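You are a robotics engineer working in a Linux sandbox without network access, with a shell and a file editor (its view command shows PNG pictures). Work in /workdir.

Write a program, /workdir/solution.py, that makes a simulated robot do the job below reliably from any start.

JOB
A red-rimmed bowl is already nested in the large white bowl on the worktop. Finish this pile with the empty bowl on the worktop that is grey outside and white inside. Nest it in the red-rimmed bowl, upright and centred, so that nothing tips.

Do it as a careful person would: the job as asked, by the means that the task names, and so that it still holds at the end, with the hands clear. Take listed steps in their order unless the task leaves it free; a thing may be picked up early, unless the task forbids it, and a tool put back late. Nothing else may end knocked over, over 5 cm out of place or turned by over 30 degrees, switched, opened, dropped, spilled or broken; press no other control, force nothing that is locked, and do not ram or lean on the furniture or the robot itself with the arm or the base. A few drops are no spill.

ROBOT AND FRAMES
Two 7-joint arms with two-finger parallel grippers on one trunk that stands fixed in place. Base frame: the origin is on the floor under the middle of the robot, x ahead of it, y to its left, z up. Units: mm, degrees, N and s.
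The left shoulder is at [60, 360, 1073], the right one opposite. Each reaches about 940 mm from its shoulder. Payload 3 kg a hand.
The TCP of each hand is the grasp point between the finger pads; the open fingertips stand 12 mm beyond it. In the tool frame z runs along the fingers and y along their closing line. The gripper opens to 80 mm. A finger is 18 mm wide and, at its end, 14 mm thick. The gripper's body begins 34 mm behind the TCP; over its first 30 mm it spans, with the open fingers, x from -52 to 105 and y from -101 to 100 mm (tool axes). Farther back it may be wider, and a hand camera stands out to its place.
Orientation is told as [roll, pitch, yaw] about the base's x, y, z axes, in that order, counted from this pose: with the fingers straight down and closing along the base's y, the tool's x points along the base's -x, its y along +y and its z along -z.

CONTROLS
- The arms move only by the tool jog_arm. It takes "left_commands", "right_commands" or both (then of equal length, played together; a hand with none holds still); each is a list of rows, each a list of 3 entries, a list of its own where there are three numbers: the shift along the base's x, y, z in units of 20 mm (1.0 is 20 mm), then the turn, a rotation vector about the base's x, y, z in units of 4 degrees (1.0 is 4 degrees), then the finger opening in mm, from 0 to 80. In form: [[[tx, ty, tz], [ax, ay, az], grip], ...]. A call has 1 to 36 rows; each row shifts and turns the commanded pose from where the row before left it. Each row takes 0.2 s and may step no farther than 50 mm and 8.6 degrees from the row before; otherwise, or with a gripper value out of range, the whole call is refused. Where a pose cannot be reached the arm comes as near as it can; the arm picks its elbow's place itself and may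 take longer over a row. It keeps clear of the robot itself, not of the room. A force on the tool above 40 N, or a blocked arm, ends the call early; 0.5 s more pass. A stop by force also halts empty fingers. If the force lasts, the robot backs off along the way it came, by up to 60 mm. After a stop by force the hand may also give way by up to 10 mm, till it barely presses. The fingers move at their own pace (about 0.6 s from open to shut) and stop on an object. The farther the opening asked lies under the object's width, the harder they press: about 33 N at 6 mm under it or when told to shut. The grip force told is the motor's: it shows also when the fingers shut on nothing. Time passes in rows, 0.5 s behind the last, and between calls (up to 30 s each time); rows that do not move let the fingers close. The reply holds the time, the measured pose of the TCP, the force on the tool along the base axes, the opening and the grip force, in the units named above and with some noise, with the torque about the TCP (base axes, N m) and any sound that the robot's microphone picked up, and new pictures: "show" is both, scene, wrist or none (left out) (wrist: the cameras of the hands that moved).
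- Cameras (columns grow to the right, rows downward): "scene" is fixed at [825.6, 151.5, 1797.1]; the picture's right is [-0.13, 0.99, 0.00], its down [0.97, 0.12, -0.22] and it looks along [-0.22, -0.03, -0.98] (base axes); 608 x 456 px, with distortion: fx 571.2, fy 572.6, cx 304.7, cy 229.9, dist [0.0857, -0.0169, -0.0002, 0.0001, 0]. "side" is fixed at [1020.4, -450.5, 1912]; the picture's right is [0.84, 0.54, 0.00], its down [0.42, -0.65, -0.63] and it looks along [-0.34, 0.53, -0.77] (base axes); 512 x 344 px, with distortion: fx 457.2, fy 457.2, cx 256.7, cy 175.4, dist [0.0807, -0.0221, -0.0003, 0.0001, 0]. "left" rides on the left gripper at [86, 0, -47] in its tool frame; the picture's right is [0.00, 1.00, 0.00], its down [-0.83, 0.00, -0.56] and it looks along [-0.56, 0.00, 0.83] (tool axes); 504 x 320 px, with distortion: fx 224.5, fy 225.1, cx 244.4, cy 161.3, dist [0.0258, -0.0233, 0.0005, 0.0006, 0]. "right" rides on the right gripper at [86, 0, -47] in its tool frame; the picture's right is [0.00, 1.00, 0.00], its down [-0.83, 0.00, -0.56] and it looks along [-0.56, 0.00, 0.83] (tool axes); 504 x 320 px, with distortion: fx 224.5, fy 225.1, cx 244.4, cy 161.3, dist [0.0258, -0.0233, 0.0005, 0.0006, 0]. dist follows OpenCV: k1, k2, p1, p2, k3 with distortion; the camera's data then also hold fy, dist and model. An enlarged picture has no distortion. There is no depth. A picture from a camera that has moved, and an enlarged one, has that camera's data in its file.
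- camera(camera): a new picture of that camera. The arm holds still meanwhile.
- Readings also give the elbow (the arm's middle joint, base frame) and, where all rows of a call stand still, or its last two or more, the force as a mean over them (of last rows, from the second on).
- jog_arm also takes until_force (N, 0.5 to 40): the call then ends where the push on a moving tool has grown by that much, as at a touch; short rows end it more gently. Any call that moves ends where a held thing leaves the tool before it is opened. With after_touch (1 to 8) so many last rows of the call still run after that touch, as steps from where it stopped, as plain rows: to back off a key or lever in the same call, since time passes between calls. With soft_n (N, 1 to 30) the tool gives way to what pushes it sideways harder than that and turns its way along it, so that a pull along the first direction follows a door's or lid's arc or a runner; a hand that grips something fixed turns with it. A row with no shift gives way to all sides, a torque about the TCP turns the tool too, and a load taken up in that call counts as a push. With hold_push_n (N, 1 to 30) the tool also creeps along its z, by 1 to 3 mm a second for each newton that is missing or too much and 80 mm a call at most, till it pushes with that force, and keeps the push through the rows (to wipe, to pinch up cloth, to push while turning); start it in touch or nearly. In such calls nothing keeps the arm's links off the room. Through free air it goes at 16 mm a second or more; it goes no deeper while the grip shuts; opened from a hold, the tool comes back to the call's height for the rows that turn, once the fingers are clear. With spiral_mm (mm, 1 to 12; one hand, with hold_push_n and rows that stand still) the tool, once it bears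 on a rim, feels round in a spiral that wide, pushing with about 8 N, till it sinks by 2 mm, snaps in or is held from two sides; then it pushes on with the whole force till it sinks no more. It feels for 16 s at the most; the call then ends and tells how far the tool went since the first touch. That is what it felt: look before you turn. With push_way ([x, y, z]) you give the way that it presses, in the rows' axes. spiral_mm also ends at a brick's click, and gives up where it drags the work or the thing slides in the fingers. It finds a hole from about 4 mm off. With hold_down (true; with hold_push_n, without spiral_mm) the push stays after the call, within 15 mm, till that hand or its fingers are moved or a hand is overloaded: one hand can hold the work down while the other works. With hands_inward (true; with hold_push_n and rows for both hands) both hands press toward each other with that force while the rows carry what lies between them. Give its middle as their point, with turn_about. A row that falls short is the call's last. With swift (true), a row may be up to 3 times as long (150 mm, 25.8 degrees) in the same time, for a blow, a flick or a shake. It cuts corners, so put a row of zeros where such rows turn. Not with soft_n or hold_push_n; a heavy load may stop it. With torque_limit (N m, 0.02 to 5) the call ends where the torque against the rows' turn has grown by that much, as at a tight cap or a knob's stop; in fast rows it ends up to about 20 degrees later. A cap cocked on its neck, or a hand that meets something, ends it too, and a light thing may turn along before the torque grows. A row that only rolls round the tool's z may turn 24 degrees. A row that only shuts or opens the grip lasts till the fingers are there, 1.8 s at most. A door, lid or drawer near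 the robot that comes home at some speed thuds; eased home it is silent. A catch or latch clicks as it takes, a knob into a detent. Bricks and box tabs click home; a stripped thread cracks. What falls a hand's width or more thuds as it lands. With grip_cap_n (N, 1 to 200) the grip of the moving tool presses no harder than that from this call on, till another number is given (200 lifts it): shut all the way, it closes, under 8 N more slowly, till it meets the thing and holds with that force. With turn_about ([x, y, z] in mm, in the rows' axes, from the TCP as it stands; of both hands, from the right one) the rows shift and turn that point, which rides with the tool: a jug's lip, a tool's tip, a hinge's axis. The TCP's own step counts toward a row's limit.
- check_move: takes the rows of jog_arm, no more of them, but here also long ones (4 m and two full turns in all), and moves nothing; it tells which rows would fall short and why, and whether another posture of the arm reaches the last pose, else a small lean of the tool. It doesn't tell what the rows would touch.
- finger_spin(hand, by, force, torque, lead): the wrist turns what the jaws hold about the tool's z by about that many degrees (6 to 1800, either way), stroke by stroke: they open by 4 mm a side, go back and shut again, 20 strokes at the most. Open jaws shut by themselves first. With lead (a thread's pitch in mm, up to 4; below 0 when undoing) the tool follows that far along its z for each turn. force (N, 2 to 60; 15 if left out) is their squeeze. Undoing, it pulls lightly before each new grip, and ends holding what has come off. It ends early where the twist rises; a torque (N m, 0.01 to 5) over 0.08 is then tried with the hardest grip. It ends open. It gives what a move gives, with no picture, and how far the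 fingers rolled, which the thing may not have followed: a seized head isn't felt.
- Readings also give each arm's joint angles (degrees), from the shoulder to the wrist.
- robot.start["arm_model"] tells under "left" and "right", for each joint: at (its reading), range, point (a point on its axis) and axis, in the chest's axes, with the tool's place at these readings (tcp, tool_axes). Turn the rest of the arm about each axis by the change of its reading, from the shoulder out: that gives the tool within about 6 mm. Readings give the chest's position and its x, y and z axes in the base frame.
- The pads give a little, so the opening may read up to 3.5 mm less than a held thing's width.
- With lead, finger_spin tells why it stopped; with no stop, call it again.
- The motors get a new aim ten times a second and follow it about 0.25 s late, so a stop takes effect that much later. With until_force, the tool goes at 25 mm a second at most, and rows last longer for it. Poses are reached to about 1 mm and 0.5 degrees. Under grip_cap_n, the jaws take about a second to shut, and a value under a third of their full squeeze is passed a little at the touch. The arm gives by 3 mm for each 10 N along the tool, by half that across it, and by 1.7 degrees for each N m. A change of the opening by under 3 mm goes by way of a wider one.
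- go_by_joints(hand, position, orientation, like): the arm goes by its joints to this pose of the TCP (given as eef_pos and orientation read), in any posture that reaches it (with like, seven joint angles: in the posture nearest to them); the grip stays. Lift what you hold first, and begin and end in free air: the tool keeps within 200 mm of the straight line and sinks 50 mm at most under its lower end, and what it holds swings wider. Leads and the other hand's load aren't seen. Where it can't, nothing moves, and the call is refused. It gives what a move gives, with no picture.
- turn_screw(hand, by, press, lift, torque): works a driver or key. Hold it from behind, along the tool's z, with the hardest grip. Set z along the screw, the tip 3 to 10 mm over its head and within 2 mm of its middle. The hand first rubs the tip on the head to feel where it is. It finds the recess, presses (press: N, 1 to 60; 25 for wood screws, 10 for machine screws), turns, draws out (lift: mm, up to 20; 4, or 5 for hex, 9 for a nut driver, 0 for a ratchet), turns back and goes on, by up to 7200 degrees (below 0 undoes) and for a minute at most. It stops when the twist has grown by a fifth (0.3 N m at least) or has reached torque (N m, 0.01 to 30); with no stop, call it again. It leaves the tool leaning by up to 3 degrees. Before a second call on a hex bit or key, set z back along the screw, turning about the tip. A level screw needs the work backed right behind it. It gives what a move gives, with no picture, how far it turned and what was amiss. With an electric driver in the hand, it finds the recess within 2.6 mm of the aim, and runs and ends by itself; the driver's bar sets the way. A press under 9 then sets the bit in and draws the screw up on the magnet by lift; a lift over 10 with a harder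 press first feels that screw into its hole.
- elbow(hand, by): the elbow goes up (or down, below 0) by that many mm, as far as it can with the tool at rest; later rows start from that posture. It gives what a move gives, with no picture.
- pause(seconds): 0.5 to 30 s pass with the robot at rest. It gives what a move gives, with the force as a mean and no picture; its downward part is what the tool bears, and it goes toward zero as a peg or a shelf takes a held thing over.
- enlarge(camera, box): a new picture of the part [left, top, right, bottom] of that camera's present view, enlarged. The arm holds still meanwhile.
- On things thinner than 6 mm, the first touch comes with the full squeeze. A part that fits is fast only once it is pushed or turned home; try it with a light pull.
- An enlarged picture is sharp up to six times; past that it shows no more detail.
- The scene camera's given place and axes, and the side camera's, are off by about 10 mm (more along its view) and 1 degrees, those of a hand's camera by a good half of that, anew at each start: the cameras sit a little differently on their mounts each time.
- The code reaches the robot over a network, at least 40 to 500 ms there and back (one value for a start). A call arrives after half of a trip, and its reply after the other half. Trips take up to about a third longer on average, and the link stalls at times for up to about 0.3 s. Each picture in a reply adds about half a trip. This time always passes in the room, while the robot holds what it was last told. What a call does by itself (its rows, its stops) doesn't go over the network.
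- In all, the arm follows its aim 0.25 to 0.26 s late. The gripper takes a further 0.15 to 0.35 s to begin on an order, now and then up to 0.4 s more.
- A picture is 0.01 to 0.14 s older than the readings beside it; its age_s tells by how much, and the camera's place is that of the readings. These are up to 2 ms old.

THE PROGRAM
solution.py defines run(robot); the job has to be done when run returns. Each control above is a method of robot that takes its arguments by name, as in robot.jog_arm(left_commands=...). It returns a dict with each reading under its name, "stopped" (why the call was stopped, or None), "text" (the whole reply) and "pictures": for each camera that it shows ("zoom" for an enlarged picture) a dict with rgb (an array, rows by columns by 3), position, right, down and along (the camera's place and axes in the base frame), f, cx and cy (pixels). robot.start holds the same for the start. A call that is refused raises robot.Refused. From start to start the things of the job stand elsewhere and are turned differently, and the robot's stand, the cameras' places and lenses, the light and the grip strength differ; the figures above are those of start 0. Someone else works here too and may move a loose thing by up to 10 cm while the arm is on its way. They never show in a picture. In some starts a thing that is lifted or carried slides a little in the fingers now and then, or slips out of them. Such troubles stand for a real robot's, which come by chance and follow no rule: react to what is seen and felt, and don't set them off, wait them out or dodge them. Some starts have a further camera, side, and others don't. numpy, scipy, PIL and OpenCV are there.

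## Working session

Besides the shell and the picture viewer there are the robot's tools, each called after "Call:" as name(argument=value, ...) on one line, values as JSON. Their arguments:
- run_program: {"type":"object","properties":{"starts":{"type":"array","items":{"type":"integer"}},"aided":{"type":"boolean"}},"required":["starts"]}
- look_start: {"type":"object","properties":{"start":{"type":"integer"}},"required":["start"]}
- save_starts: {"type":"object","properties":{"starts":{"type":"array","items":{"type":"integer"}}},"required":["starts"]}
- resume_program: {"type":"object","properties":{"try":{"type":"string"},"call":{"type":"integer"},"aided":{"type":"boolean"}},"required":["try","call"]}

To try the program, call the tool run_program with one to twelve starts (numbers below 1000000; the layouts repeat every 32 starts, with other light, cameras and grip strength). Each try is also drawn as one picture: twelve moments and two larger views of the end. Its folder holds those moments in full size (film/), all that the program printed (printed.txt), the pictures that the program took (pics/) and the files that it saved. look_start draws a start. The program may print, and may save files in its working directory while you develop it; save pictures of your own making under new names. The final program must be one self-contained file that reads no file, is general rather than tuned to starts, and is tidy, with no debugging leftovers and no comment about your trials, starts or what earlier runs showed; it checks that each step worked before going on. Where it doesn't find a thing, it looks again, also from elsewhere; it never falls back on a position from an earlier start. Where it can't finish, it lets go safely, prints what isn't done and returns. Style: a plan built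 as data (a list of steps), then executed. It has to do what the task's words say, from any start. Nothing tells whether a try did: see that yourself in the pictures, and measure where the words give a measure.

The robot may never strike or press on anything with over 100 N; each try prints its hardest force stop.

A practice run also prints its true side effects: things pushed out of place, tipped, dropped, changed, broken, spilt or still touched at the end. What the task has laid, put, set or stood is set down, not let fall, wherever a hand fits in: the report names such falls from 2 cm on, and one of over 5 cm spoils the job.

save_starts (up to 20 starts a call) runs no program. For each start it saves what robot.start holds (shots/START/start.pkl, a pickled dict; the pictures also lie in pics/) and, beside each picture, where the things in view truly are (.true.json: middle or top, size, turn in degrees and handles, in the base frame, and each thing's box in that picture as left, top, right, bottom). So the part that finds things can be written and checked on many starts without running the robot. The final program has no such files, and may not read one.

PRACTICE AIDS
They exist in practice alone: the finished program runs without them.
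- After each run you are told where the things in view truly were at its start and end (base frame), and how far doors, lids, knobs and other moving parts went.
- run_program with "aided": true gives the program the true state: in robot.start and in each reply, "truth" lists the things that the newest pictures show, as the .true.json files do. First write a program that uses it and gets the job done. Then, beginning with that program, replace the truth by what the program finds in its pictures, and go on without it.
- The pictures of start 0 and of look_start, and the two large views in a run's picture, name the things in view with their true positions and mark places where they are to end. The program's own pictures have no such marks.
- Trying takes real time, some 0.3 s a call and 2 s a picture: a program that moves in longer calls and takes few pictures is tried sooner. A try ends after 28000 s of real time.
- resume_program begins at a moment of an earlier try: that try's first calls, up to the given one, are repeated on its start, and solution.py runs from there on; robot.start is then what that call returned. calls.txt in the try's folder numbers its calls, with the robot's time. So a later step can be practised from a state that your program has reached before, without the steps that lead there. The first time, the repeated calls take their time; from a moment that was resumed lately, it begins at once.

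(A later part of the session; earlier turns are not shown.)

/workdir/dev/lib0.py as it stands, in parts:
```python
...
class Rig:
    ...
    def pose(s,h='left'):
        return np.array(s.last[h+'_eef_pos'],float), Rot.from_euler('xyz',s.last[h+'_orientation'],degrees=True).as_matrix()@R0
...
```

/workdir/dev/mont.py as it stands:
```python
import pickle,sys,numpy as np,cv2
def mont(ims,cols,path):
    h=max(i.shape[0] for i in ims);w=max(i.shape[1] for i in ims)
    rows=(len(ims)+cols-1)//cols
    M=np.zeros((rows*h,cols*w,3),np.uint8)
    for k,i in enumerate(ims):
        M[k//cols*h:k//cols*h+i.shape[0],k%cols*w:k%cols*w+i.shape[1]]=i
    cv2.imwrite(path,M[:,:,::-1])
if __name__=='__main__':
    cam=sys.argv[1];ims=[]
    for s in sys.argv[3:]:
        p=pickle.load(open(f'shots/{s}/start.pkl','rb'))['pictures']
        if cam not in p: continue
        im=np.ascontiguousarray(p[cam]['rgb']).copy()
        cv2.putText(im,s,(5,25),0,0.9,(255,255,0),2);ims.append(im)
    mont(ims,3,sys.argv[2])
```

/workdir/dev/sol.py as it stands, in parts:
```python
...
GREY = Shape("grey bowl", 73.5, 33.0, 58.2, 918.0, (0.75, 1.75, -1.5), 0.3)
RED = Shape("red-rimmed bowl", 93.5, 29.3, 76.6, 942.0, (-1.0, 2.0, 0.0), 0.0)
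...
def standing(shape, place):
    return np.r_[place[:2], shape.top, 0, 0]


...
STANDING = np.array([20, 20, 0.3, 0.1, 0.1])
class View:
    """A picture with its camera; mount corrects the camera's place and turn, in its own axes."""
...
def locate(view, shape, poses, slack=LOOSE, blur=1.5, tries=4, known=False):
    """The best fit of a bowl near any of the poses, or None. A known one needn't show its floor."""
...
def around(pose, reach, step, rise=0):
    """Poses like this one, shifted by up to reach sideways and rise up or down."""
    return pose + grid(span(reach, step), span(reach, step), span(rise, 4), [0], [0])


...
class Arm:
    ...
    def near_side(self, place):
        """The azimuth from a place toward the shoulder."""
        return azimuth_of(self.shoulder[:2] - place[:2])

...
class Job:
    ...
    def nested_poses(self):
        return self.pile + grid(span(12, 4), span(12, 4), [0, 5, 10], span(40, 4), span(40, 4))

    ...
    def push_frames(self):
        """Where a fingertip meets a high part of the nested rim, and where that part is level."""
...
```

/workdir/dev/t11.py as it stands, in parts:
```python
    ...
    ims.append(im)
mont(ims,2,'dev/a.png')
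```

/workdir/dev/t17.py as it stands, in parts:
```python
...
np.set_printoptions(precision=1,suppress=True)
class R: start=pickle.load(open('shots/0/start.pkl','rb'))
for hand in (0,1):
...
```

```bash
cd /workdir && cat > dev/t20.py <<'EOF'
import sys,glob,json,pickle; sys.path.insert(0,'dev')
from sol import *
from mont import mont
np.set_printoptions(precision=1,suppress=True)
def load(p):
    j=json.load(open(p[:-4]+'.json')); j={k:(np.array(v) if isinstance(v,list) else v) for k,v in j.items()}
    j['rgb']=cv2.imread(p)[...,::-1].copy(); return j
class R: start=pickle.load(open('shots/0/start.pkl','rb'))
for p in sorted(glob.glob('runs/027_start430008/pics/*.png'))[-2:]:
    v=View(load(p)); r=locate(v,RED,around(standing(RED,[904,-13]),30,2),STANDING,blur=2)
    j=Job(R); j.pile=r.pose; g=locate(v,GREY,j.nested_poses(),blur=2); j.bowl=g.pose
    print(p,r.pose,g.pose,'near side',j.arm.near_side(j.pile).round(),'high side',np.degrees(np.arctan2(-g.pose[4],-g.pose[3])).round(),'push possible',j.push_frames() is not None)
ims=[]
for d in sorted(glob.glob('runs/02[67]_*')):
    im=cv2.imread(sorted(glob.glob(d+'/pics/*.png'))[-1])[...,::-1][:250,70:410].copy(); im=cv2.resize(im,None,fx=.62,fy=.62,interpolation=cv2.INTER_AREA); cv2.putText(im,d[14:],(3,14),0,0.5,(255,255,0),2); ims.append(im)
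mont(ims,6,'dev/a.png')
EOF
python -u dev/t20.py; md5sum solution.py; grep -c 'left the tool\|slipped' runs/02[67]_*/printed.txt | grep -v ':0'
```

```text
74d1a16a62b9157717c974ea570d5d8e  solution.py
runs/026_start2039/printed.txt:1
runs/026_start4121/printed.txt:2
runs/026_start81234/printed.txt:1
runs/027_start400028/printed.txt:1
runs/027_start410024/printed.txt:1
runs/027_start420013/printed.txt:1
runs/027_start430008/printed.txt:1
runs/027_start470003/printed.txt:1Traceback (most recent call last):
  File "/workdir/dev/t20.py", line 11, in <module>
    j=Job(R); j.pile=r.pose; g=locate(v,GREY,j.nested_poses(),blur=2); j.bowl=g.pose
                     ^^^^^^
AttributeError: 'NoneType' object has no attribute 'pose'
```

View /workdir/dev/a.png

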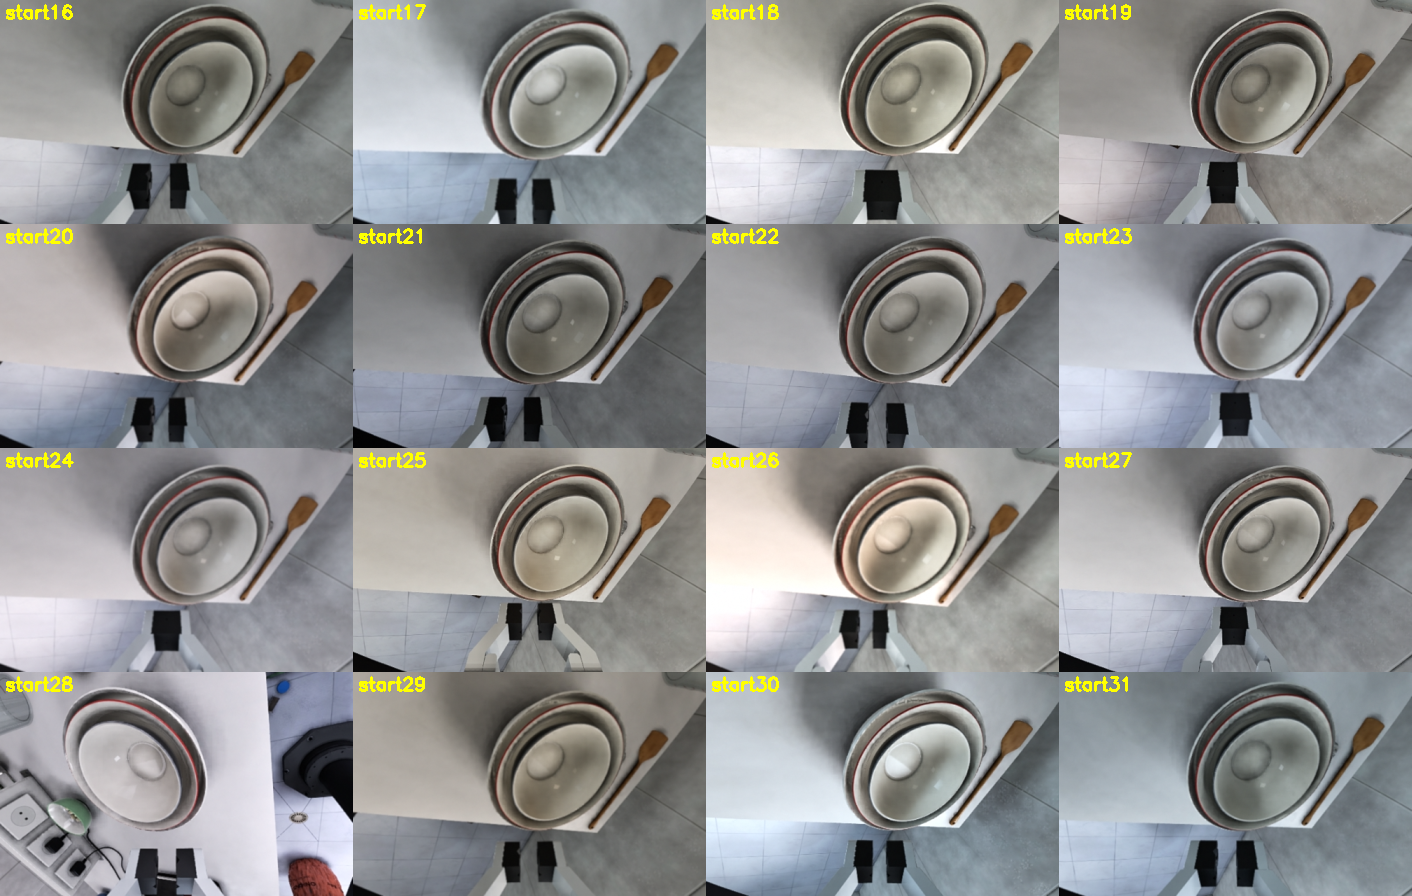

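```bash
cd /workdir && md5sum solution.py dev/final_v26.py && wc -l solution.py && ls -d runs/026_* runs/027_* && ls runs | tail -3 && d=$(ls -d runs/027_* | head -1) && ls $d $d/film | head -40 && cat dev/t20.py
```

```text
74d1a16a62b9157717c974ea570d5d8e  solution.py
74d1a16a62b9157717c974ea570d5d8e  dev/final_v26.py
822 solution.py
runs/026_start1020
runs/026_start123456
runs/026_start2039
runs/026_start234567
runs/026_start3126
runs/026_start345678
runs/026_start4121
runs/026_start50001
runs/026_start60018
runs/026_start70004
runs/026_start81234
runs/026_start90011
runs/027_start400028
runs/027_start410024
runs/027_start420013
runs/027_start430008
runs/027_start440016
runs/027_start450021
runs/027_start460030
runs/027_start470003
runs/027_start480009
runs/027_start490031
runs/027_start500026
runs/027_start510005
027_start490031
027_start500026
027_start510005
runs/027_start400028:
calls.txt
film
film.png
pics
printed.txt
solution.py

runs/027_start400028/film:
00_0s.png
01_5s.png
02_5s.png
03_21s.png
04_29s.png
05_42s.png
06_50s.png
07_62s.png
08_67s.png
09_83s.png
10_88s.png
11_95s.png
import sys,glob,json,pickle; sys.path.insert(0,'dev')
from sol import *
from mont import mont
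np.set_printoptions(precision=1,suppress=True)
def load(p):
    j=json.load(open(p[:-4]+'.json')); j={k:(np.array(v) if isinstance(v,list) else v) for k,v in j.items()}
    j['rgb']=cv2.imread(p)[...,::-1].copy(); return j
class R: start=pickle.load(open('shots/0/start.pkl','rb'))
for p in sorted(glob.glob('runs/027_start430008/pics/*.png'))[-2:]:
    v=View(load(p)); r=locate(v,RED,around(standing(RED,[904,-13]),30,2),STANDING,blur=2)
    j=Job(R); j.pile=r.pose; g=locate(v,GREY,j.nested_poses(),blur=2); j.bowl=g.pose
    print(p,r.pose,g.pose,'near side',j.arm.near_side(j.pile).round(),'high side',np.degrees(np.arctan2(-g.pose[4],-g.pose[3])).round(),'push possible',j.push_frames() is not None)
ims=[]
for d in sorted(glob.glob('runs/02[67]_*')):
    im=cv2.imread(sorted(glob.glob(d+'/pics/*.png'))[-1])[...,::-1][:250,70:410].copy(); im=cv2.resize(im,None,fx=.62,fy=.62,interpolation=cv2.INTER_AREA); cv2.putText(im,d[14:],(3,14),0,0.5,(255,255,0),2); ims.append(im)
mont(ims,6,'dev/a.png')
```

```bash
cd /workdir && cat solution.py
```

```text
"""Nest the grey bowl in the red-rimmed bowl that stands in the large white bowl.

Both bowls are found by fitting their rims and floors to the pictures. One hand pinches the
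grey bowl's rim, lowers it into the pile till it touches, lets go, and presses the rim level
if it is left leaning. The steps are listed in PLAN. Units: mm, degrees and N, base frame.

A bowl's pose is [x, y, z of the middle of its rim, lean toward x, lean toward y].
"""
from collections import Counter, namedtuple
from contextlib import suppress
from itertools import chain

import cv2
import numpy as np
from scipy.ndimage import gaussian_filter1d, map_coordinates
from scipy.optimize import least_squares
from scipy.spatial.transform import Rotation

# rim, floor: radii of the two circles that show inside a bowl; depth: how far apart they are;
# top: height of the rim where the bowl stands; colour: weights of R, G, B under which the rim
# darkens outward; reverse: how much an edge counts that brightens instead.
Shape = namedtuple("Shape", "name rim floor depth top colour reverse")
GREY = Shape("grey bowl", 73.5, 33.0, 58.2, 918.0, (0.75, 1.75, -1.5), 0.3)
RED = Shape("red-rimmed bowl", 93.5, 29.3, 76.6, 942.0, (-1.0, 2.0, 0.0), 0.0)

UP = np.array([0.0, 0.0, 1.0])


# ---------------------------------------------------------------- geometry

def unit(vectors):
    return vectors / (np.linalg.norm(vectors, axis=-1, keepdims=True) + 1e-12)


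def turn(vector):
    return Rotation.from_rotvec(vector, degrees=True).as_matrix()


def grid(*ranges):
    return np.stack(np.meshgrid(*ranges, indexing="ij"), -1).reshape(-1, len(ranges)).astype(float)


def span(limit, step):
    return np.arange(-limit, limit + step / 2, step)


def axis_of(poses):
    lean = np.radians(poses[..., 3:])
    angle = np.linalg.norm(lean, axis=-1, keepdims=True)
    return np.concatenate([lean * np.sinc(angle / np.pi), np.cos(angle)], -1)


def pose_of(middle, axis):
    angle = np.degrees(np.arccos(np.clip(axis[..., 2:], -1, 1)))
    return np.concatenate([middle, unit(axis[..., :2]) * angle], -1)


def standing(shape, place):
    return np.r_[place[:2], shape.top, 0, 0]


def tilt_of(pose):
    return float(np.linalg.norm(pose[3:]))


def apart(one, other):
    return float(np.linalg.norm(one[:2] - other[:2]))


def ring(poses, radius, depth=0.0, count=60):
    """Points of a circle round the bowl's axis, that far under its rim."""
    axis = axis_of(poses)[..., None, :]
    first = unit(np.cross([0.0, 1.0, 0.0], axis))
    angle = np.linspace(0, 2 * np.pi, count, endpoint=False)[:, None]
    spokes = np.cos(angle) * first + np.sin(angle) * np.cross(axis, first)
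    return poses[..., None, :3] - depth * axis + radius * spokes


# ---------------------------------------------------------------- seeing

Edge = namedtuple("Edge", "circle found pixels outward weight hits seen")
# merit: the share of the circles in view that lies on edges; support: the same as a count, less the gaps
Fit = namedtuple("Fit", "pose view rim floor merit support")

LOOSE = np.array([20, 20, 20, 10, 10.0])
STANDING = np.array([20, 20, 0.3, 0.1, 0.1])


class View:
    """A picture with its camera; mount corrects the camera's place and turn, in its own axes."""

    def __init__(self, picture, mount=np.zeros(6)):
        self.picture = picture
        self.levels = np.log(picture["rgb"].astype(np.float32) + 20)
        self.clear = np.zeros(self.levels.shape[:2], np.uint8)
        self.clear[3:-3, 3:-3] = 1
        self.remount(mount)

    def remount(self, mount):
        given = np.column_stack([self.picture[key] for key in ("right", "down", "along")])
        self.origin = self.picture["position"] + given @ mount[:3]
        self.axes = given @ turn(mount[3:])

    def project(self, points):
        lens = self.picture
        local = (points - self.origin) @ self.axes
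        x, y = (local[..., k] / np.maximum(local[..., 2], 1.0) for k in (0, 1))
        k1, k2, p1, p2, k3 = lens.get("dist", np.zeros(5))
        rr = np.minimum(x * x + y * y, 2.5)
        gain = 1 + rr * (k1 + rr * (k2 + rr * k3))
        u = x * gain + 2 * p1 * x * y + p2 * (rr + 2 * x * x)
        v = y * gain + 2 * p2 * x * y + p1 * (rr + 2 * y * y)
        return np.stack([lens["cx"] + lens["f"] * u, lens["cy"] + lens.get("fy", lens["f"]) * v], -1)

    def lookup(self, image, pixels):
        at = np.clip(np.rint(pixels), 0, np.array(self.clear.shape[::-1]) - 1).astype(int)
        return image[at[..., 1], at[..., 0]]

    def outline(self, points):
        """Pixels of a circle, their outward normals, and which of them can be seen."""
        pixels = self.project(points)
        along = unit(np.roll(pixels, -1, axis=-2) - np.roll(pixels, 1, axis=-2))
        return pixels, along[..., ::-1] * [-1, 1], self.lookup(self.clear, pixels) > 0

    def cover(self, points):
        """Disregard what lies behind the body that these points span."""
        corners = np.clip(self.project(points), -2000, 2000).astype(np.int32)
        cv2.fillConvexPoly(self.clear, cv2.convexHull(corners), 0)

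    def signal(self, shape):
        return self.levels @ np.float32(shape.colour)


def rim_scores(view, shape, poses, blur):
    """For each pose, how well its rim lies along an edge (0 to 1)."""
    slope = -np.stack(np.gradient(cv2.GaussianBlur(view.signal(shape), (0, 0), blur))[::-1], -1)
    slope /= np.sqrt((slope ** 2).sum(-1, keepdims=True) + (0.006 / blur) ** 2)
    scores = []
    for part in np.array_split(poses, len(poses) // 4000 + 1):
        pixels, outward, seen = view.outline(ring(part, shape.rim, count=40))
        match = (view.lookup(slope, pixels) * outward).sum(-1)
        match = match ** 6 * np.where(match > 0, 1, shape.reverse)
        scores.append((match * seen).sum(-1) / np.maximum(seen.sum(-1), 22))
    return np.concatenate(scores)


def trace(view, shape, pose, reach, floor):
    """Edge points within reach (pixels) of the rim, a step, or of the floor ring, a dark line."""
    circle = (shape.floor, shape.depth, 40) if floor else (shape.rim, 0.0, 120)
    points = ring(pose, *circle)
    pixels, outward, seen = view.outline(points)
    offsets = span(1.5 * reach + 3, 0.5)
    samples = (pixels[:, None, None] + outward[:, None, None] * offsets[:, None, None]
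               + (outward[:, ::-1] * [1, -1])[:, None, None] * span(1.5, 1.5)[:, None])
    image = view.levels[..., 1] if floor else view.signal(shape)
    profile = map_coordinates(image, [samples[..., 1], samples[..., 0]], order=1, mode="nearest")
    width = max(2.4 if floor else 1.4, reach / 2)
    if floor:
        sight = view.origin - points
        through = points + sight * (shape.depth / (sight @ axis_of(pose)))[:, None]
        seen &= np.linalg.norm(through - pose[:3], axis=1) < shape.rim - 4
        response = 1.4 * width ** 2 * gaussian_filter1d(profile.mean(-1), width, order=2, truncate=6)
    else:
        response = -1.4 * width * gaussian_filter1d(profile.mean(-1), width, order=1)
    worth = np.where(response > 0, 1, 0 if floor else shape.reverse)
    response = np.abs(response)
    peak = (response > np.roll(response, 1, 1)) & (response >= np.roll(response, -1, 1))
    peak &= (np.abs(offsets) <= reach) & (response * worth > 0.006)
    best = (peak * worth * np.minimum(response, 0.12) * np.exp(-(offsets / reach) ** 2)).argmax(1)
    found = seen & peak.any(1)
    before, top, after = (response[found, best[found] + k] for k in (-1, 0, 1))
    shift = offsets[best[found]] + 0.25 * (after - before) / (2 * top - before - after)
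    hits = np.abs(shift) < reach * (0.8 if floor else 0.5)
    return Edge(circle, found, pixels[found] + outward[found] * shift[:, None], outward[found],
                np.minimum(top / 0.025, 1) * np.sqrt(worth[found, best[found]]), hits.sum(), seen.sum())


def misfit(view, pose, edges):
    return np.concatenate([
        ((view.project(ring(pose, *edge.circle)[edge.found]) - edge.pixels) * edge.outward).sum(-1)
        * edge.weight for edge in edges])


def softened(misses, scale):
    """Residuals in which stray points count for little."""
    return np.sign(misses) * scale * np.sqrt(np.log1p((misses / scale) ** 2))


def refine(view, shape, guess, slack, blur):
    pose = guess
    for reach in np.geomspace(3.5 * blur, 2, 4 if blur < 3 else 7):
        edges = [trace(view, shape, pose, reach, floor) for floor in (False, True)]
        pose = least_squares(
            lambda p: np.r_[softened(misfit(view, p, edges), reach / 3), (p - guess) / slack],
            pose, max_nfev=8).x
    reach = 2.4 * np.clip(view.picture["f"] / np.linalg.norm(pose[:3] - view.origin), 1, 2)
    rim, floor = (trace(view, shape, pose, reach, floor) for floor in (False, True))
    hits, seen = rim.hits + 2 * floor.hits, rim.seen + 2 * floor.seen
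    return Fit(pose, view, rim, floor, hits / max(seen, 40), hits - (seen - hits))


def upper_quartile(view, image, pose, radii):
    """Of the image's values along circles in the plane of the rim."""
    pixels = view.project(np.vstack([ring(pose, radius, count=120) for radius in radii]))
    values = view.lookup(image, pixels[view.lookup(view.clear, pixels) > 0])
    return np.percentile(values, 75) if len(values) else 0.0


def has_red_rim(view, pose):
    redness = view.levels[..., 0] - view.levels[..., 1]
    rim = max(upper_quartile(view, redness, pose, [RED.rim + k]) for k in range(-2, 4))
    return rim - upper_quartile(view, redness, pose, [RED.rim - 8]) > 0.12


def is_white_and_empty(view, pose):
    green = view.levels[..., 1]
    roughness = np.hypot(*np.gradient(cv2.GaussianBlur(green, (0, 0), 1.0)))
    return (upper_quartile(view, roughness, pose, [15, 30, 45, 60]) < 0.05
            and upper_quartile(view, green, pose, [30, 60]) > np.percentile(green, 75) - 1.0)


def convincing(shape, fit, known):
    if shape is RED:
        return fit.rim.hits > 0.6 * max(fit.rim.seen, 20) and has_red_rim(fit.view, fit.pose)
    return fit.merit > 0.72 and (known or fit.floor.hits > 0.62 * max(fit.floor.seen, 20)
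                                 and is_white_and_empty(fit.view, fit.pose))


def locate(view, shape, poses, slack=LOOSE, blur=1.5, tries=4, known=False):
    """The best fit of a bowl near any of the poses, or None. A known one needn't show its floor."""
    scores = rim_scores(view, shape, poses, blur)
    fits = []
    for _ in range(tries):
        guess = poses[scores.argmax()]
        fit = refine(view, shape, guess, slack, blur)
        if (np.abs(fit.pose - guess) < [45, 45, 45, 15, 15]).all() and convincing(shape, fit, known):
            fits.append(fit)
        scores[np.linalg.norm(poses - guess, axis=1) < 20 / blur] = 0
        if scores.max() < 0.2:
            break
    return max(fits, key=lambda fit: fit.support, default=None)


def around(pose, reach, step, rise=0):
    """Poses like this one, shifted by up to reach sideways and rise up or down."""
    return pose + grid(span(reach, step), span(reach, step), span(rise, 4), [0], [0])


def calibrate(fits):
    """A hand camera's mount and the pile's pose, from views of it with the hand turned differently."""
    def residuals(x):
        misses = []
        for fit in fits:
            fit.view.remount(x[:6])
            misses.append(misfit(fit.view, standing(RED, x[6:]), [fit.rim, fit.floor]))
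        return np.r_[softened(np.concatenate(misses), 2) / 2, x[:3] / [4, 4, 7], x[3:6] / 0.45]

    x = least_squares(residuals, np.r_[np.zeros(6), fits[-1].pose[:2]]).x
    return x[:6], standing(RED, x[6:])


# ---------------------------------------------------------------- moving

WORKTOP = 850.0
SHOULDER = np.array([60.0, 360.0, 1073.0])
WRIST_BEHIND, WRIST_ASIDE = 207.0, 88.0
MAX_STRETCH = 713.0  # from the shoulder to the wrist
EASY_REACH = 930.0   # from the shoulder to the middle of a bowl that is held level
FINGERTIP = 12.0
HAND_BOXES = [((-52, -101, -200), (35, 101, -34)), ((35, -25, -200), (105, 25, -34))]
OPEN_FINGERS_BOX = ((-12, -50, -34), (12, 50, FINGERTIP))


class Setback(Exception):
    """A step's check has failed."""


class Frame(namedtuple("Frame", "position axes")):
    """A pose of the tool."""

    def shifted(self, shift):
        return Frame(self.position + shift, self.axes)

    def backed(self, distance):
        return self.shifted(-distance * self.axes[:, 2])

    def twisted(self, vector):
        return Frame(self.position, self.axes @ turn(vector))

    def way_to(self, other):
        """The shift and the turn that lead to the other frame."""
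        swing = Rotation.from_matrix(other.axes @ self.axes.T)
        return other.position - self.position, swing.as_rotvec(degrees=True)

    def carry(self, pose, other):
        """Where a bowl that is held at pose in this frame comes to be in the other one."""
        change = other.axes @ self.axes.T
        return pose_of(other.position + change @ (pose[:3] - self.position), change @ axis_of(pose))

    def clears_worktop(self):
        """Whether the hand stays off the worktop, and is steep enough to keep the arm over it."""
        corners = np.vstack([grid(*zip(*box)) for box in HAND_BOXES])
        return self.axes[2, 2] < -0.45 and self.position[2] + (corners @ self.axes[2]).min() > WORKTOP + 25

    def touches(self, points, boxes):
        local = (points - self.position) @ self.axes
        return any(((local + 4 > low) & (local - 4 < high)).all(1).any() for low, high in boxes)


def heading(azimuth):
    angle = np.radians(azimuth)
    return np.stack([np.cos(angle), np.sin(angle), 0 * angle], -1)


def azimuth_of(vector):
    return np.degrees(np.arctan2(vector[1], vector[0]))


def wrapped(angle):
    return (angle + 180) % 360 - 180


def tilting(pose):
    """The turn that takes a level bowl to this pose."""
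    return turn([-pose[4], pose[3], 0])


def spoke(pose, azimuth):
    """The direction from the middle of a bowl's rim to its point at that azimuth."""
    return tilting(pose) @ heading(azimuth)


def outward_from_zero(limit, step):
    return sorted(span(limit, step), key=abs)


class Arm:
    def __init__(self, robot, hand):
        self.robot, self.hand = robot, hand
        self.side = 1 if hand == "left" else -1
        self.shoulder = SHOULDER * [1, self.side, 1]
        self.read(robot.start)
        self.aim = self.frame
        self.opening = 80.0

    def read(self, reply):
        self.reply = reply
        angles = Rotation.from_euler("xyz", reply[self.hand + "_orientation"], degrees=True)
        self.frame = Frame(np.array(reply[self.hand + "_eef_pos"], float), angles.as_matrix() * [-1, 1, -1])
        self.width = reply[self.hand + "_grip_width"]

    def near_side(self, place):
        """The azimuth from a place toward the shoulder."""
        return azimuth_of(self.shoulder[:2] - place[:2])

    def leaning(self, way, lean, up=UP):
        """Tool axes with the hand leaning that way from up, and the fingers closing along it."""
        sine, cosine = np.sin(np.radians(lean)), np.cos(np.radians(lean))
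< truncated lines 359-523 >
...    return apart(arm.shoulder, self.bowl)
        return max(apart(arm.shoulder, self.bowl), apart(arm.shoulder, self.pile), EASY_REACH)

    def is_holding(self):
        return self.hold is not None and self.arm.opening == 0 and self.arm.width > WALL_WIDTHS[0]

    def check_hold(self, view):
        """See how the bowl sits in the fingers now, and mask it in the view."""
        frame = self.arm.frame
        self.bowl = self.held_at(frame)
        if not self.is_holding():
            raise Setback("the bowl has slipped out of the fingers")
        fit = locate_held(view, frame, self.bowl)
        if not fit:
            raise Setback("can't see how the bowl sits in the fingers")
        self.bowl = fit.pose
        self.hold = (frame, fit.pose)
        view.cover(np.vstack([ring(fit.pose, *circle) for circle in BOWL_OUTSIDE]))

    def droop(self):
        """How far the held bowl has sagged from lying flat between the pads."""
        frame, bowl = self.hold
        _, across, along = -axis_of(bowl) @ frame.axes
        return np.degrees(np.arctan2(-self.arm.side * across, along)) - WALL_LEAN

    def levelled(self, middle):
        """The tool frame that holds the bowl's rim there, as level as the hold and the reach allow."""
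        frame, bowl = self.hold
        sag = max(self.droop() - FIRM_DROOP, 0)
        righting = tilting(bowl).T @ turn(sag * self.arm.side * frame.axes[:, 0])
        offset = righting @ (frame.position - bowl[:3])
        spin = self.arm.near_side(middle) - azimuth_of(offset)
        for tip, extra in grid(range(0, 13, 2), outward_from_zero(70, 10)):
            change = turn((spin + extra) * UP)
            target = Frame(middle + change @ offset, change @ righting @ frame.axes)
            target = target.twisted([-tip * self.arm.side, 0, 0])
            if self.arm.reaches(target) and not target.touches(self.pile_points(), HAND_BOXES):
                return target
        raise Setback("the hand can't set the bowl down there as it is held")

    def seated(self):
        """The tool frame as the bowl comes to rest in the pile."""
        return self.levelled(np.r_[self.pile[:2], SEAT + 5])

    def held_at(self, frame):
        """The pose of the held bowl with the tool in that frame."""
        return self.hold[0].carry(self.hold[1], frame)

    def over_pile(self, height):
        """The tool frame on the slanting way down into the pile, with the grey rim at that height."""
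        rise = height - (SEAT + 5)
        toward_arm = heading(self.arm.near_side(self.pile))
        return self.seated().shifted(rise * UP + 0.3 * max(rise - 25, 0) * toward_arm)

    def grip_angle(self):
        """Where to grip, round from the shoulder's side. A bowl that slips falls toward its gripped
        side, so that side faces away from the pile and from the worktop's edge by the robot."""
        spot = (self.bowl if self.place is None else self.place)[:2]
        away = azimuth_of(spot - self.pile[:2])
        inward = 20 * np.sign(wrapped(away - azimuth_of(-spot)))
        return np.clip(self.arm.side * wrapped(away + inward - self.arm.near_side(spot)), -20, 90)

    def pinch(self, angle):
        """A free grip on the rim, as near as can be to that angle round from the shoulder's side."""
        axis, near = axis_of(self.bowl), self.arm.near_side(self.bowl)
        for offset in sorted(range(-90, 161, 5), key=lambda offset: abs(offset - angle)):
            way = spoke(self.bowl, near + self.arm.side * offset)
            frame = Frame(self.bowl[:3] + WALL_RADIUS * way, self.arm.leaning(way, WALL_LEAN, axis))
            frame = frame.backed(-PINCH_DEPTH)
            if (self.arm.reaches(frame) and frame.clears_worktop()
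                    and not frame.touches(self.pile_points(), HAND_BOXES + [OPEN_FINGERS_BOX])):
                return frame
        raise Setback("no grip on the rim is free and within reach")

    def rise(self):
        """Draw the empty fingers out the way they went in, and up over everything."""
        if self.arm.frame.position[2] < TRAVEL_HEIGHT - 10:
            self.arm.move(self.arm.aim.backed(40), pace=8, rest=0)
            self.arm.move(self.arm.aim.shifted(max(TRAVEL_HEIGHT - self.arm.aim.position[2], 0) * UP), rest=0)

    def free_hand(self):
        """After a setback: put a bowl that is still held back on its spot, and get clear."""
        arm = self.arm
        if self.is_holding():
            down = self.levelled(self.place)
            if apart(self.bowl, self.place) > 40:
                arm.move(arm.aim.shifted((CARRY_HEIGHT - self.bowl[2]) * UP), pace=20)
                arm.move(down.shifted((CARRY_HEIGHT - self.place[2]) * UP), pace=20)
            if arm.frame.position[2] > down.position[2] + 40:
                arm.move(down.shifted(40 * UP), pace=15)
            if arm.frame.position[2] > down.position[2] + 4 and self.is_holding():
                arm.move(down.shifted(-4 * UP), pace=2, until_force=2.5)
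            arm.move(opening=40)
        self.hold = None
        self.rise()

    # ---- levelling

    def push_frames(self):
        """Where a fingertip meets a high part of the nested rim, and where that part is level."""
        high = np.degrees(np.arctan2(-self.bowl[4], -self.bowl[3]))
        for offset in outward_from_zero(70, 10):
            start = self.bowl[:3] + WALL_RADIUS * spoke(self.bowl, high + offset)
            end = np.r_[self.pile[:2], SEAT] + WALL_RADIUS * heading(high + offset)
            way = heading(self.arm.near_side(end))
            for lean, roll, edge in ((12, 0, 6), (20, 0, 6), (28, 0, 6), (25, 90, 3), (40, 90, 3)):
                axes = self.arm.leaning(way, lean)
                tip = FINGERTIP * axes[:, 2] - edge * self.arm.side * axes[:, 1]
                first = Frame(start - tip, axes).twisted([0, 0, roll * self.arm.side])
                last = first.shifted(end - start)
                if (self.arm.reaches(first) and self.arm.reaches(last)
                        and not first.touches(ring(self.bowl, GREY.rim), HAND_BOXES)
                        and not last.touches(self.pile_points(), HAND_BOXES)):
                    return first, last
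        return None

    def inspect(self):
        """Measure the pile and the grey bowl in it."""
        view = self.look_into_pile()
        bowl = locate(view, GREY, self.nested_poses(), blur=2)
        if not bowl:
            raise Setback("the grey bowl isn't in the pile")
        self.bowl = bowl.pose

    # ---- the steps

    def choose_hand(self):
        """Find the grey bowl, searching with either hand if need be, and take the nearer arm."""
        try:
            self.bowl = next(self.sightings(GREY))
        except Setback:
            self.arm, self.other = self.other, self.arm
            self.bowl = next(self.sightings(GREY))
        self.arm, self.other = sorted((self.arm, self.other), key=self.strain)
        self.other.park()

    def calibrate_camera(self):
        for rough in self.sightings(RED):
            fits = []
            for roll in (0, -90 * self.arm.side, 0):
                rough = standing(RED, rough)
                view = self.look_from(self.viewpoint(rough).twisted([0, 0, roll]), opening=56)
                fits.append(locate(view, RED, around(rough, 40 if fits else 120, 3, rise=16), blur=2))
                if not fits[-1]:
                    break
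                rough = fits[-1].pose
            if all(fits) and apart(fits[0].pose, fits[2].pose) < 4:
                self.mounts[self.arm.hand], self.pile = calibrate(fits[1:])
                return "choose the hand" if self.strain(self.other) < self.strain(self.arm) - 15 else None

    def measure_pile(self):
        self.look_into_pile()

    def measure_bowl(self):
        for rough in chain([standing(GREY, self.bowl)], self.sightings(GREY)):
            view = self.look_from(self.viewpoint(rough), opening=56)
            fit = (locate(view, GREY, around(standing(GREY, rough), 130, 2), blur=2)
                   or locate(view, GREY, around(rough, 45, 3, rise=36), blur=2, known=tilt_of(rough) > 10))
            if fit:
                self.bowl = fit.pose
                return "level the bowl" if self.is_nested() else None

    def reach_round_rim(self):
        angle = self.grip_angle() + GRIP_VARIATIONS[self.misses % len(GRIP_VARIATIONS)]
        self.misses += 1
        for _ in range(3):
            view = self.look_from(self.pinch(angle).backed(60), opening=56)
            fit = locate(view, GREY, around(self.bowl, 20, 2), blur=2.5)
            if not fit:
                raise Setback("the bowl is no longer where it was")
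            moved, self.bowl = apart(fit.pose, self.bowl), fit.pose
            if moved < 6:
                break
        if tilt_of(self.bowl) < 3 and abs(self.bowl[2] - GREY.top) < 3:
            self.bowl[2:] = GREY.top, 0, 0
        view = self.look_from(self.pinch(angle), pace=5, until_force=6)
        fit = locate(view, GREY, around(self.bowl, 6, 2), LOOSE / 5, blur=2.5, known=True)
        if not fit or apart(fit.pose, self.bowl) > 10:
            raise Setback("the rim isn't between the fingers")

    def grip_rim(self):
        if self.place is None:
            self.place = self.bowl[:3]
        self.hold = (self.arm.aim, self.bowl)
        self.seated()  # fails where this grip can't reach into the pile
        view = self.look_from(self.arm.aim, opening=0)
        if not WALL_WIDTHS[0] < self.arm.width < WALL_WIDTHS[1]:
            raise Setback(f"the fingers shut to {self.arm.width} mm, not flat on the wall")
        self.check_hold(view)
        self.misses = 0

    def lift_bowl(self):
        """A bowl that has strayed may be near the worktop's edge: it goes up from its first spot."""
        here, spot = self.beside_pile(self.bowl), self.beside_pile(self.place)
        self.arm.go(self.arm.aim.shifted(np.r_[here - self.bowl[:2], 12]), pace=6, rest=0)
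        gap = min(apart(point, self.pile) for point in np.linspace(here, spot))
        if apart(here, spot) > 20 and gap > min(apart(here, self.pile), SIDE_BY_SIDE) - 5:
            self.arm.go(self.arm.aim.shifted(np.r_[spot - here, 35]), pace=15, rest=0)
        rest = LIFT_HEIGHT + tilt_of(self.bowl) / 4 - self.held_at(self.arm.aim)[2]
        self.check_hold(self.look_from(self.arm.aim.shifted(rest * UP), pace=20))
        if self.droop() > 1.5 * FIRM_DROOP:
            raise Setback("the bowl hangs by its edge")

    def carry_to_pile(self):
        before_rim = self.pile[:2] + 150 * unit(self.bowl[:2] - self.pile[:2])
        self.arm.go(self.levelled(np.r_[before_rim, CARRY_HEIGHT]), pace=25, rest=0)
        for _ in range(4):
            view = self.look_from(self.over_pile(CARRY_HEIGHT), pace=25)
            self.check_hold(view)
            fit = locate(view, RED, around(self.pile, 110, 2), STANDING, blur=2)
            seen = fit.pose if fit else next(self.spot(RED), None)
            if seen is None:
                break
            moved, self.pile = apart(seen, self.pile), standing(RED, seen)
            if fit and moved < 6 and tilt_of(self.bowl - self.held_at(self.seated())) < 6:
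                return
        raise Setback("the pile isn't under the bowl")

    def lower_bowl(self):
        view = self.look_from(self.over_pile(SEAT + 32), pace=5, until_force=6)
        self.check_hold(view)
        if not has_red_rim(view, self.pile):
            raise Setback("the pile isn't under the bowl")
        seat = self.seated()
        seat = seat.shifted(np.r_[1.5 * unit(self.pile[:2] - seat.position[:2]), 0])
        self.arm.go(seat.shifted(12 * UP), pace=5)
        self.arm.move(seat.shifted(-4 * UP), pace=1, until_force=3, show="wrist")
        self.check_hold(self.view(self.arm.hand, self.arm.reply))
        if self.bowl[2] > self.held_at(self.seated())[2] + 10 or apart(self.bowl, self.pile) > CENTRED:
            raise Setback("the bowl hasn't come down into the pile")

    def let_go(self):
        held = self.arm.width
        self.arm.move(opening=held + 6)
        if self.arm.width < held + 2:
            raise Setback("the fingers haven't opened")
        self.arm.move(self.arm.aim.backed(35), pace=3, rest=0)

    def level_bowl(self):
        self.inspect()
        for _ in range(5):
            frames = self.push_frames() if tilt_of(self.bowl) > LEVEL else None
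            if not frames:
                break
            first, last = frames
            self.arm.go(first.backed(80), opening=0, rest=0)
            self.arm.go(first.backed(8), pace=15)
            self.arm.move(last, pace=1.5, until_force=6)
            self.rise()
            self.inspect()
        if tilt_of(self.bowl) > UPRIGHT or apart(self.bowl, self.pile) > CENTRED or not self.is_nested():
            raise Setback(f"the bowl leans by {tilt_of(self.bowl):.0f} degrees "
                          f"and is {apart(self.bowl, self.pile):.0f} mm off the middle")

    def withdraw(self):
        self.arm.park()


# action checks its own result and may name a step to skip to; after a setback the plan goes on
# at back_to, until the step has failed that many times.
Step = namedtuple("Step", "name action back_to tries")
PLAN = [
    Step("choose the hand", Job.choose_hand, "choose the hand", 2),
    Step("calibrate its camera", Job.calibrate_camera, "calibrate its camera", 2),
    Step("measure the pile", Job.measure_pile, "measure the pile", 2),
    Step("measure the bowl", Job.measure_bowl, "measure the pile", 2),
    Step("reach round the rim", Job.reach_round_rim, "measure the bowl", 6),
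    Step("grip the rim", Job.grip_rim, "measure the bowl", 5),
    Step("lift the bowl", Job.lift_bowl, "measure the bowl", 9),
    Step("carry it to the pile", Job.carry_to_pile, "measure the pile", 7),
    Step("lower it into the pile", Job.lower_bowl, "measure the pile", 5),
    Step("let go", Job.let_go, "measure the pile", 2),
    Step("level the bowl", Job.level_bowl, "measure the pile", 2),
    Step("withdraw", Job.withdraw, "withdraw", 2),
]


def run(robot):
    job = Job(robot)
    names = [step.name for step in PLAN]
    failures = Counter()
    index = 0
    while index < len(PLAN):
        step = PLAN[index]
        try:
            skip_to = step.action(job)
            index = names.index(skip_to) if skip_to else index + 1
        except (Setback, robot.Refused) as trouble:
            print(f"Setback at '{step.name}': {trouble}")
            failures[step.name] += 1
            index = names.index(step.back_to)
            with suppress(Setback, robot.Refused):
                job.free_hand()
            if failures[step.name] >= step.tries:
                with suppress(Setback, robot.Refused):
                    job.withdraw()
                print("Not done: " + ", ".join(names[names.index(step.name):]))
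                return
    print(f"Nested: the grey bowl leans by {tilt_of(job.bowl):.1f} degrees "
          f"and is {apart(job.bowl, job.pile):.1f} mm off the middle.")
```

```bash
cd /workdir && cat > dev/t21.py <<'E'
import glob,cv2,numpy as np
ims=[]
for d in sorted(glob.glob('runs/02[67]_*')):
    im=cv2.imread(sorted(glob.glob(d+'/pics/*.png'))[-1])[:250,70:410].copy()
    im=cv2.resize(im,(255,188),interpolation=cv2.INTER_AREA)
    cv2.putText(im,d[14:],(3,14),0,0.5,(0,255,255),2); ims.append(im)
cv2.imwrite('dev/final24.png',np.vstack([np.hstack(ims[i:i+6]) for i in range(0,24,6)]))
print(len(ims))
E
python dev/t21.py; for d in runs/02[67]_*; do echo "== $d $(md5sum < $d/solution.py | cut -c1-8)"; cat $d/printed.txt; done
```

```text
24
== runs/026_start1020 74d1a16a
Nested: the grey bowl leans by 0.5 degrees and is 1.8 mm off the middle.
== runs/026_start123456 74d1a16a
Nested: the grey bowl leans by 1.9 degrees and is 0.8 mm off the middle.
== runs/026_start2039 74d1a16a
Setback at 'lift the bowl': stopped in row 9 (left hand): the held thing left the tool; the commanded pose is now the measured one
Nested: the grey bowl leans by 1.4 degrees and is 2.4 mm off the middle.
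== runs/026_start234567 74d1a16a
Nested: the grey bowl leans by 1.8 degrees and is 0.9 mm off the middle.
== runs/026_start3126 74d1a16a
Nested: the grey bowl leans by 2.0 degrees and is 0.9 mm off the middle.
== runs/026_start345678 74d1a16a
Setback at 'lift the bowl': the bowl hangs by its edge
Nested: the grey bowl leans by 0.8 degrees and is 1.7 mm off the middle.
== runs/026_start4121 74d1a16a
Setback at 'lift the bowl': stopped in row 9 (left hand): the held thing left the tool; the commanded pose is now the measured one
Setback at 'lift the bowl': stopped in row 8 (left hand): the held thing left the tool; the commanded pose is now the measured one
Nested: the grey bowl leans by 3.0 degrees and is 1.6 mm off the middle.
== runs/026_start50001 74d1a16a
Nested: the grey bowl leans by 0.5 degrees and is 0.6 mm off the middle.
== runs/026_start60018 74d1a16a
Nested: the grey bowl leans by 0.2 degrees and is 1.1 mm off the middle.
== runs/026_start70004 74d1a16a
Nested: the grey bowl leans by 1.2 degrees and is 0.8 mm off the middle.
== runs/026_start81234 74d1a16a
Setback at 'lift the bowl': stopped in row 8 (left hand): the held thing left the tool; the commanded pose is now the measured one
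Nested: the grey bowl leans by 0.5 degrees and is 1.6 mm off the middle.
== runs/026_start90011 74d1a16a
Nested: the grey bowl leans by 0.2 degrees and is 1.0 mm off the middle.
== runs/027_start400028 74d1a16a
Setback at 'lift the bowl': stopped in row 9 (right hand): the held thing left the tool; the commanded pose is now the measured one
Nested: the grey bowl leans by 1.5 degrees and is 1.3 mm off the middle.
== runs/027_start410024 74d1a16a
Setback at 'lift the bowl': stopped in row 10 (left hand): the held thing left the tool; the commanded pose is now the measured one
Nested: the grey bowl leans by 0.1 degrees and is 0.8 mm off the middle.
== runs/027_start420013 74d1a16a
Setback at 'lift the bowl': stopped in row 8 (left hand): the held thing left the tool; the commanded pose is now the measured one
Nested: the grey bowl leans by 2.2 degrees and is 2.8 mm off the middle.
== runs/027_start430008 74d1a16a
Setback at 'lift the bowl': stopped in row 10 (left hand): the held thing left the tool; the commanded pose is now the measured one
Nested: the grey bowl leans by 4.3 degrees and is 1.1 mm off the middle.
== runs/027_start440016 74d1a16a
Nested: the grey bowl leans by 1.9 degrees and is 1.4 mm off the middle.
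== runs/027_start450021 74d1a16a
Nested: the grey bowl leans by 0.8 degrees and is 1.0 mm off the middle.
== runs/027_start460030 74d1a16a
Nested: the grey bowl leans by 1.0 degrees and is 0.5 mm off the middle.
== runs/027_start470003 74d1a16a
Setback at 'lift the bowl': stopped in row 10 (left hand): the held thing left the tool; the commanded pose is now the measured one
Nested: the grey bowl leans by 1.8 degrees and is 1.3 mm off the middle.
== runs/027_start480009 74d1a16a
Nested: the grey bowl leans by 2.0 degrees and is 0.7 mm off the middle.
== runs/027_start490031 74d1a16a
Nested: the grey bowl leans by 0.0 degrees and is 1.0 mm off the middle.
== runs/027_start500026 74d1a16a
Nested: the grey bowl leans by 1.0 degrees and is 1.3 mm off the middle.
== runs/027_start510005 74d1a16a
Nested: the grey bowl leans by 1.9 degrees and is 2.0 mm off the middle.
```

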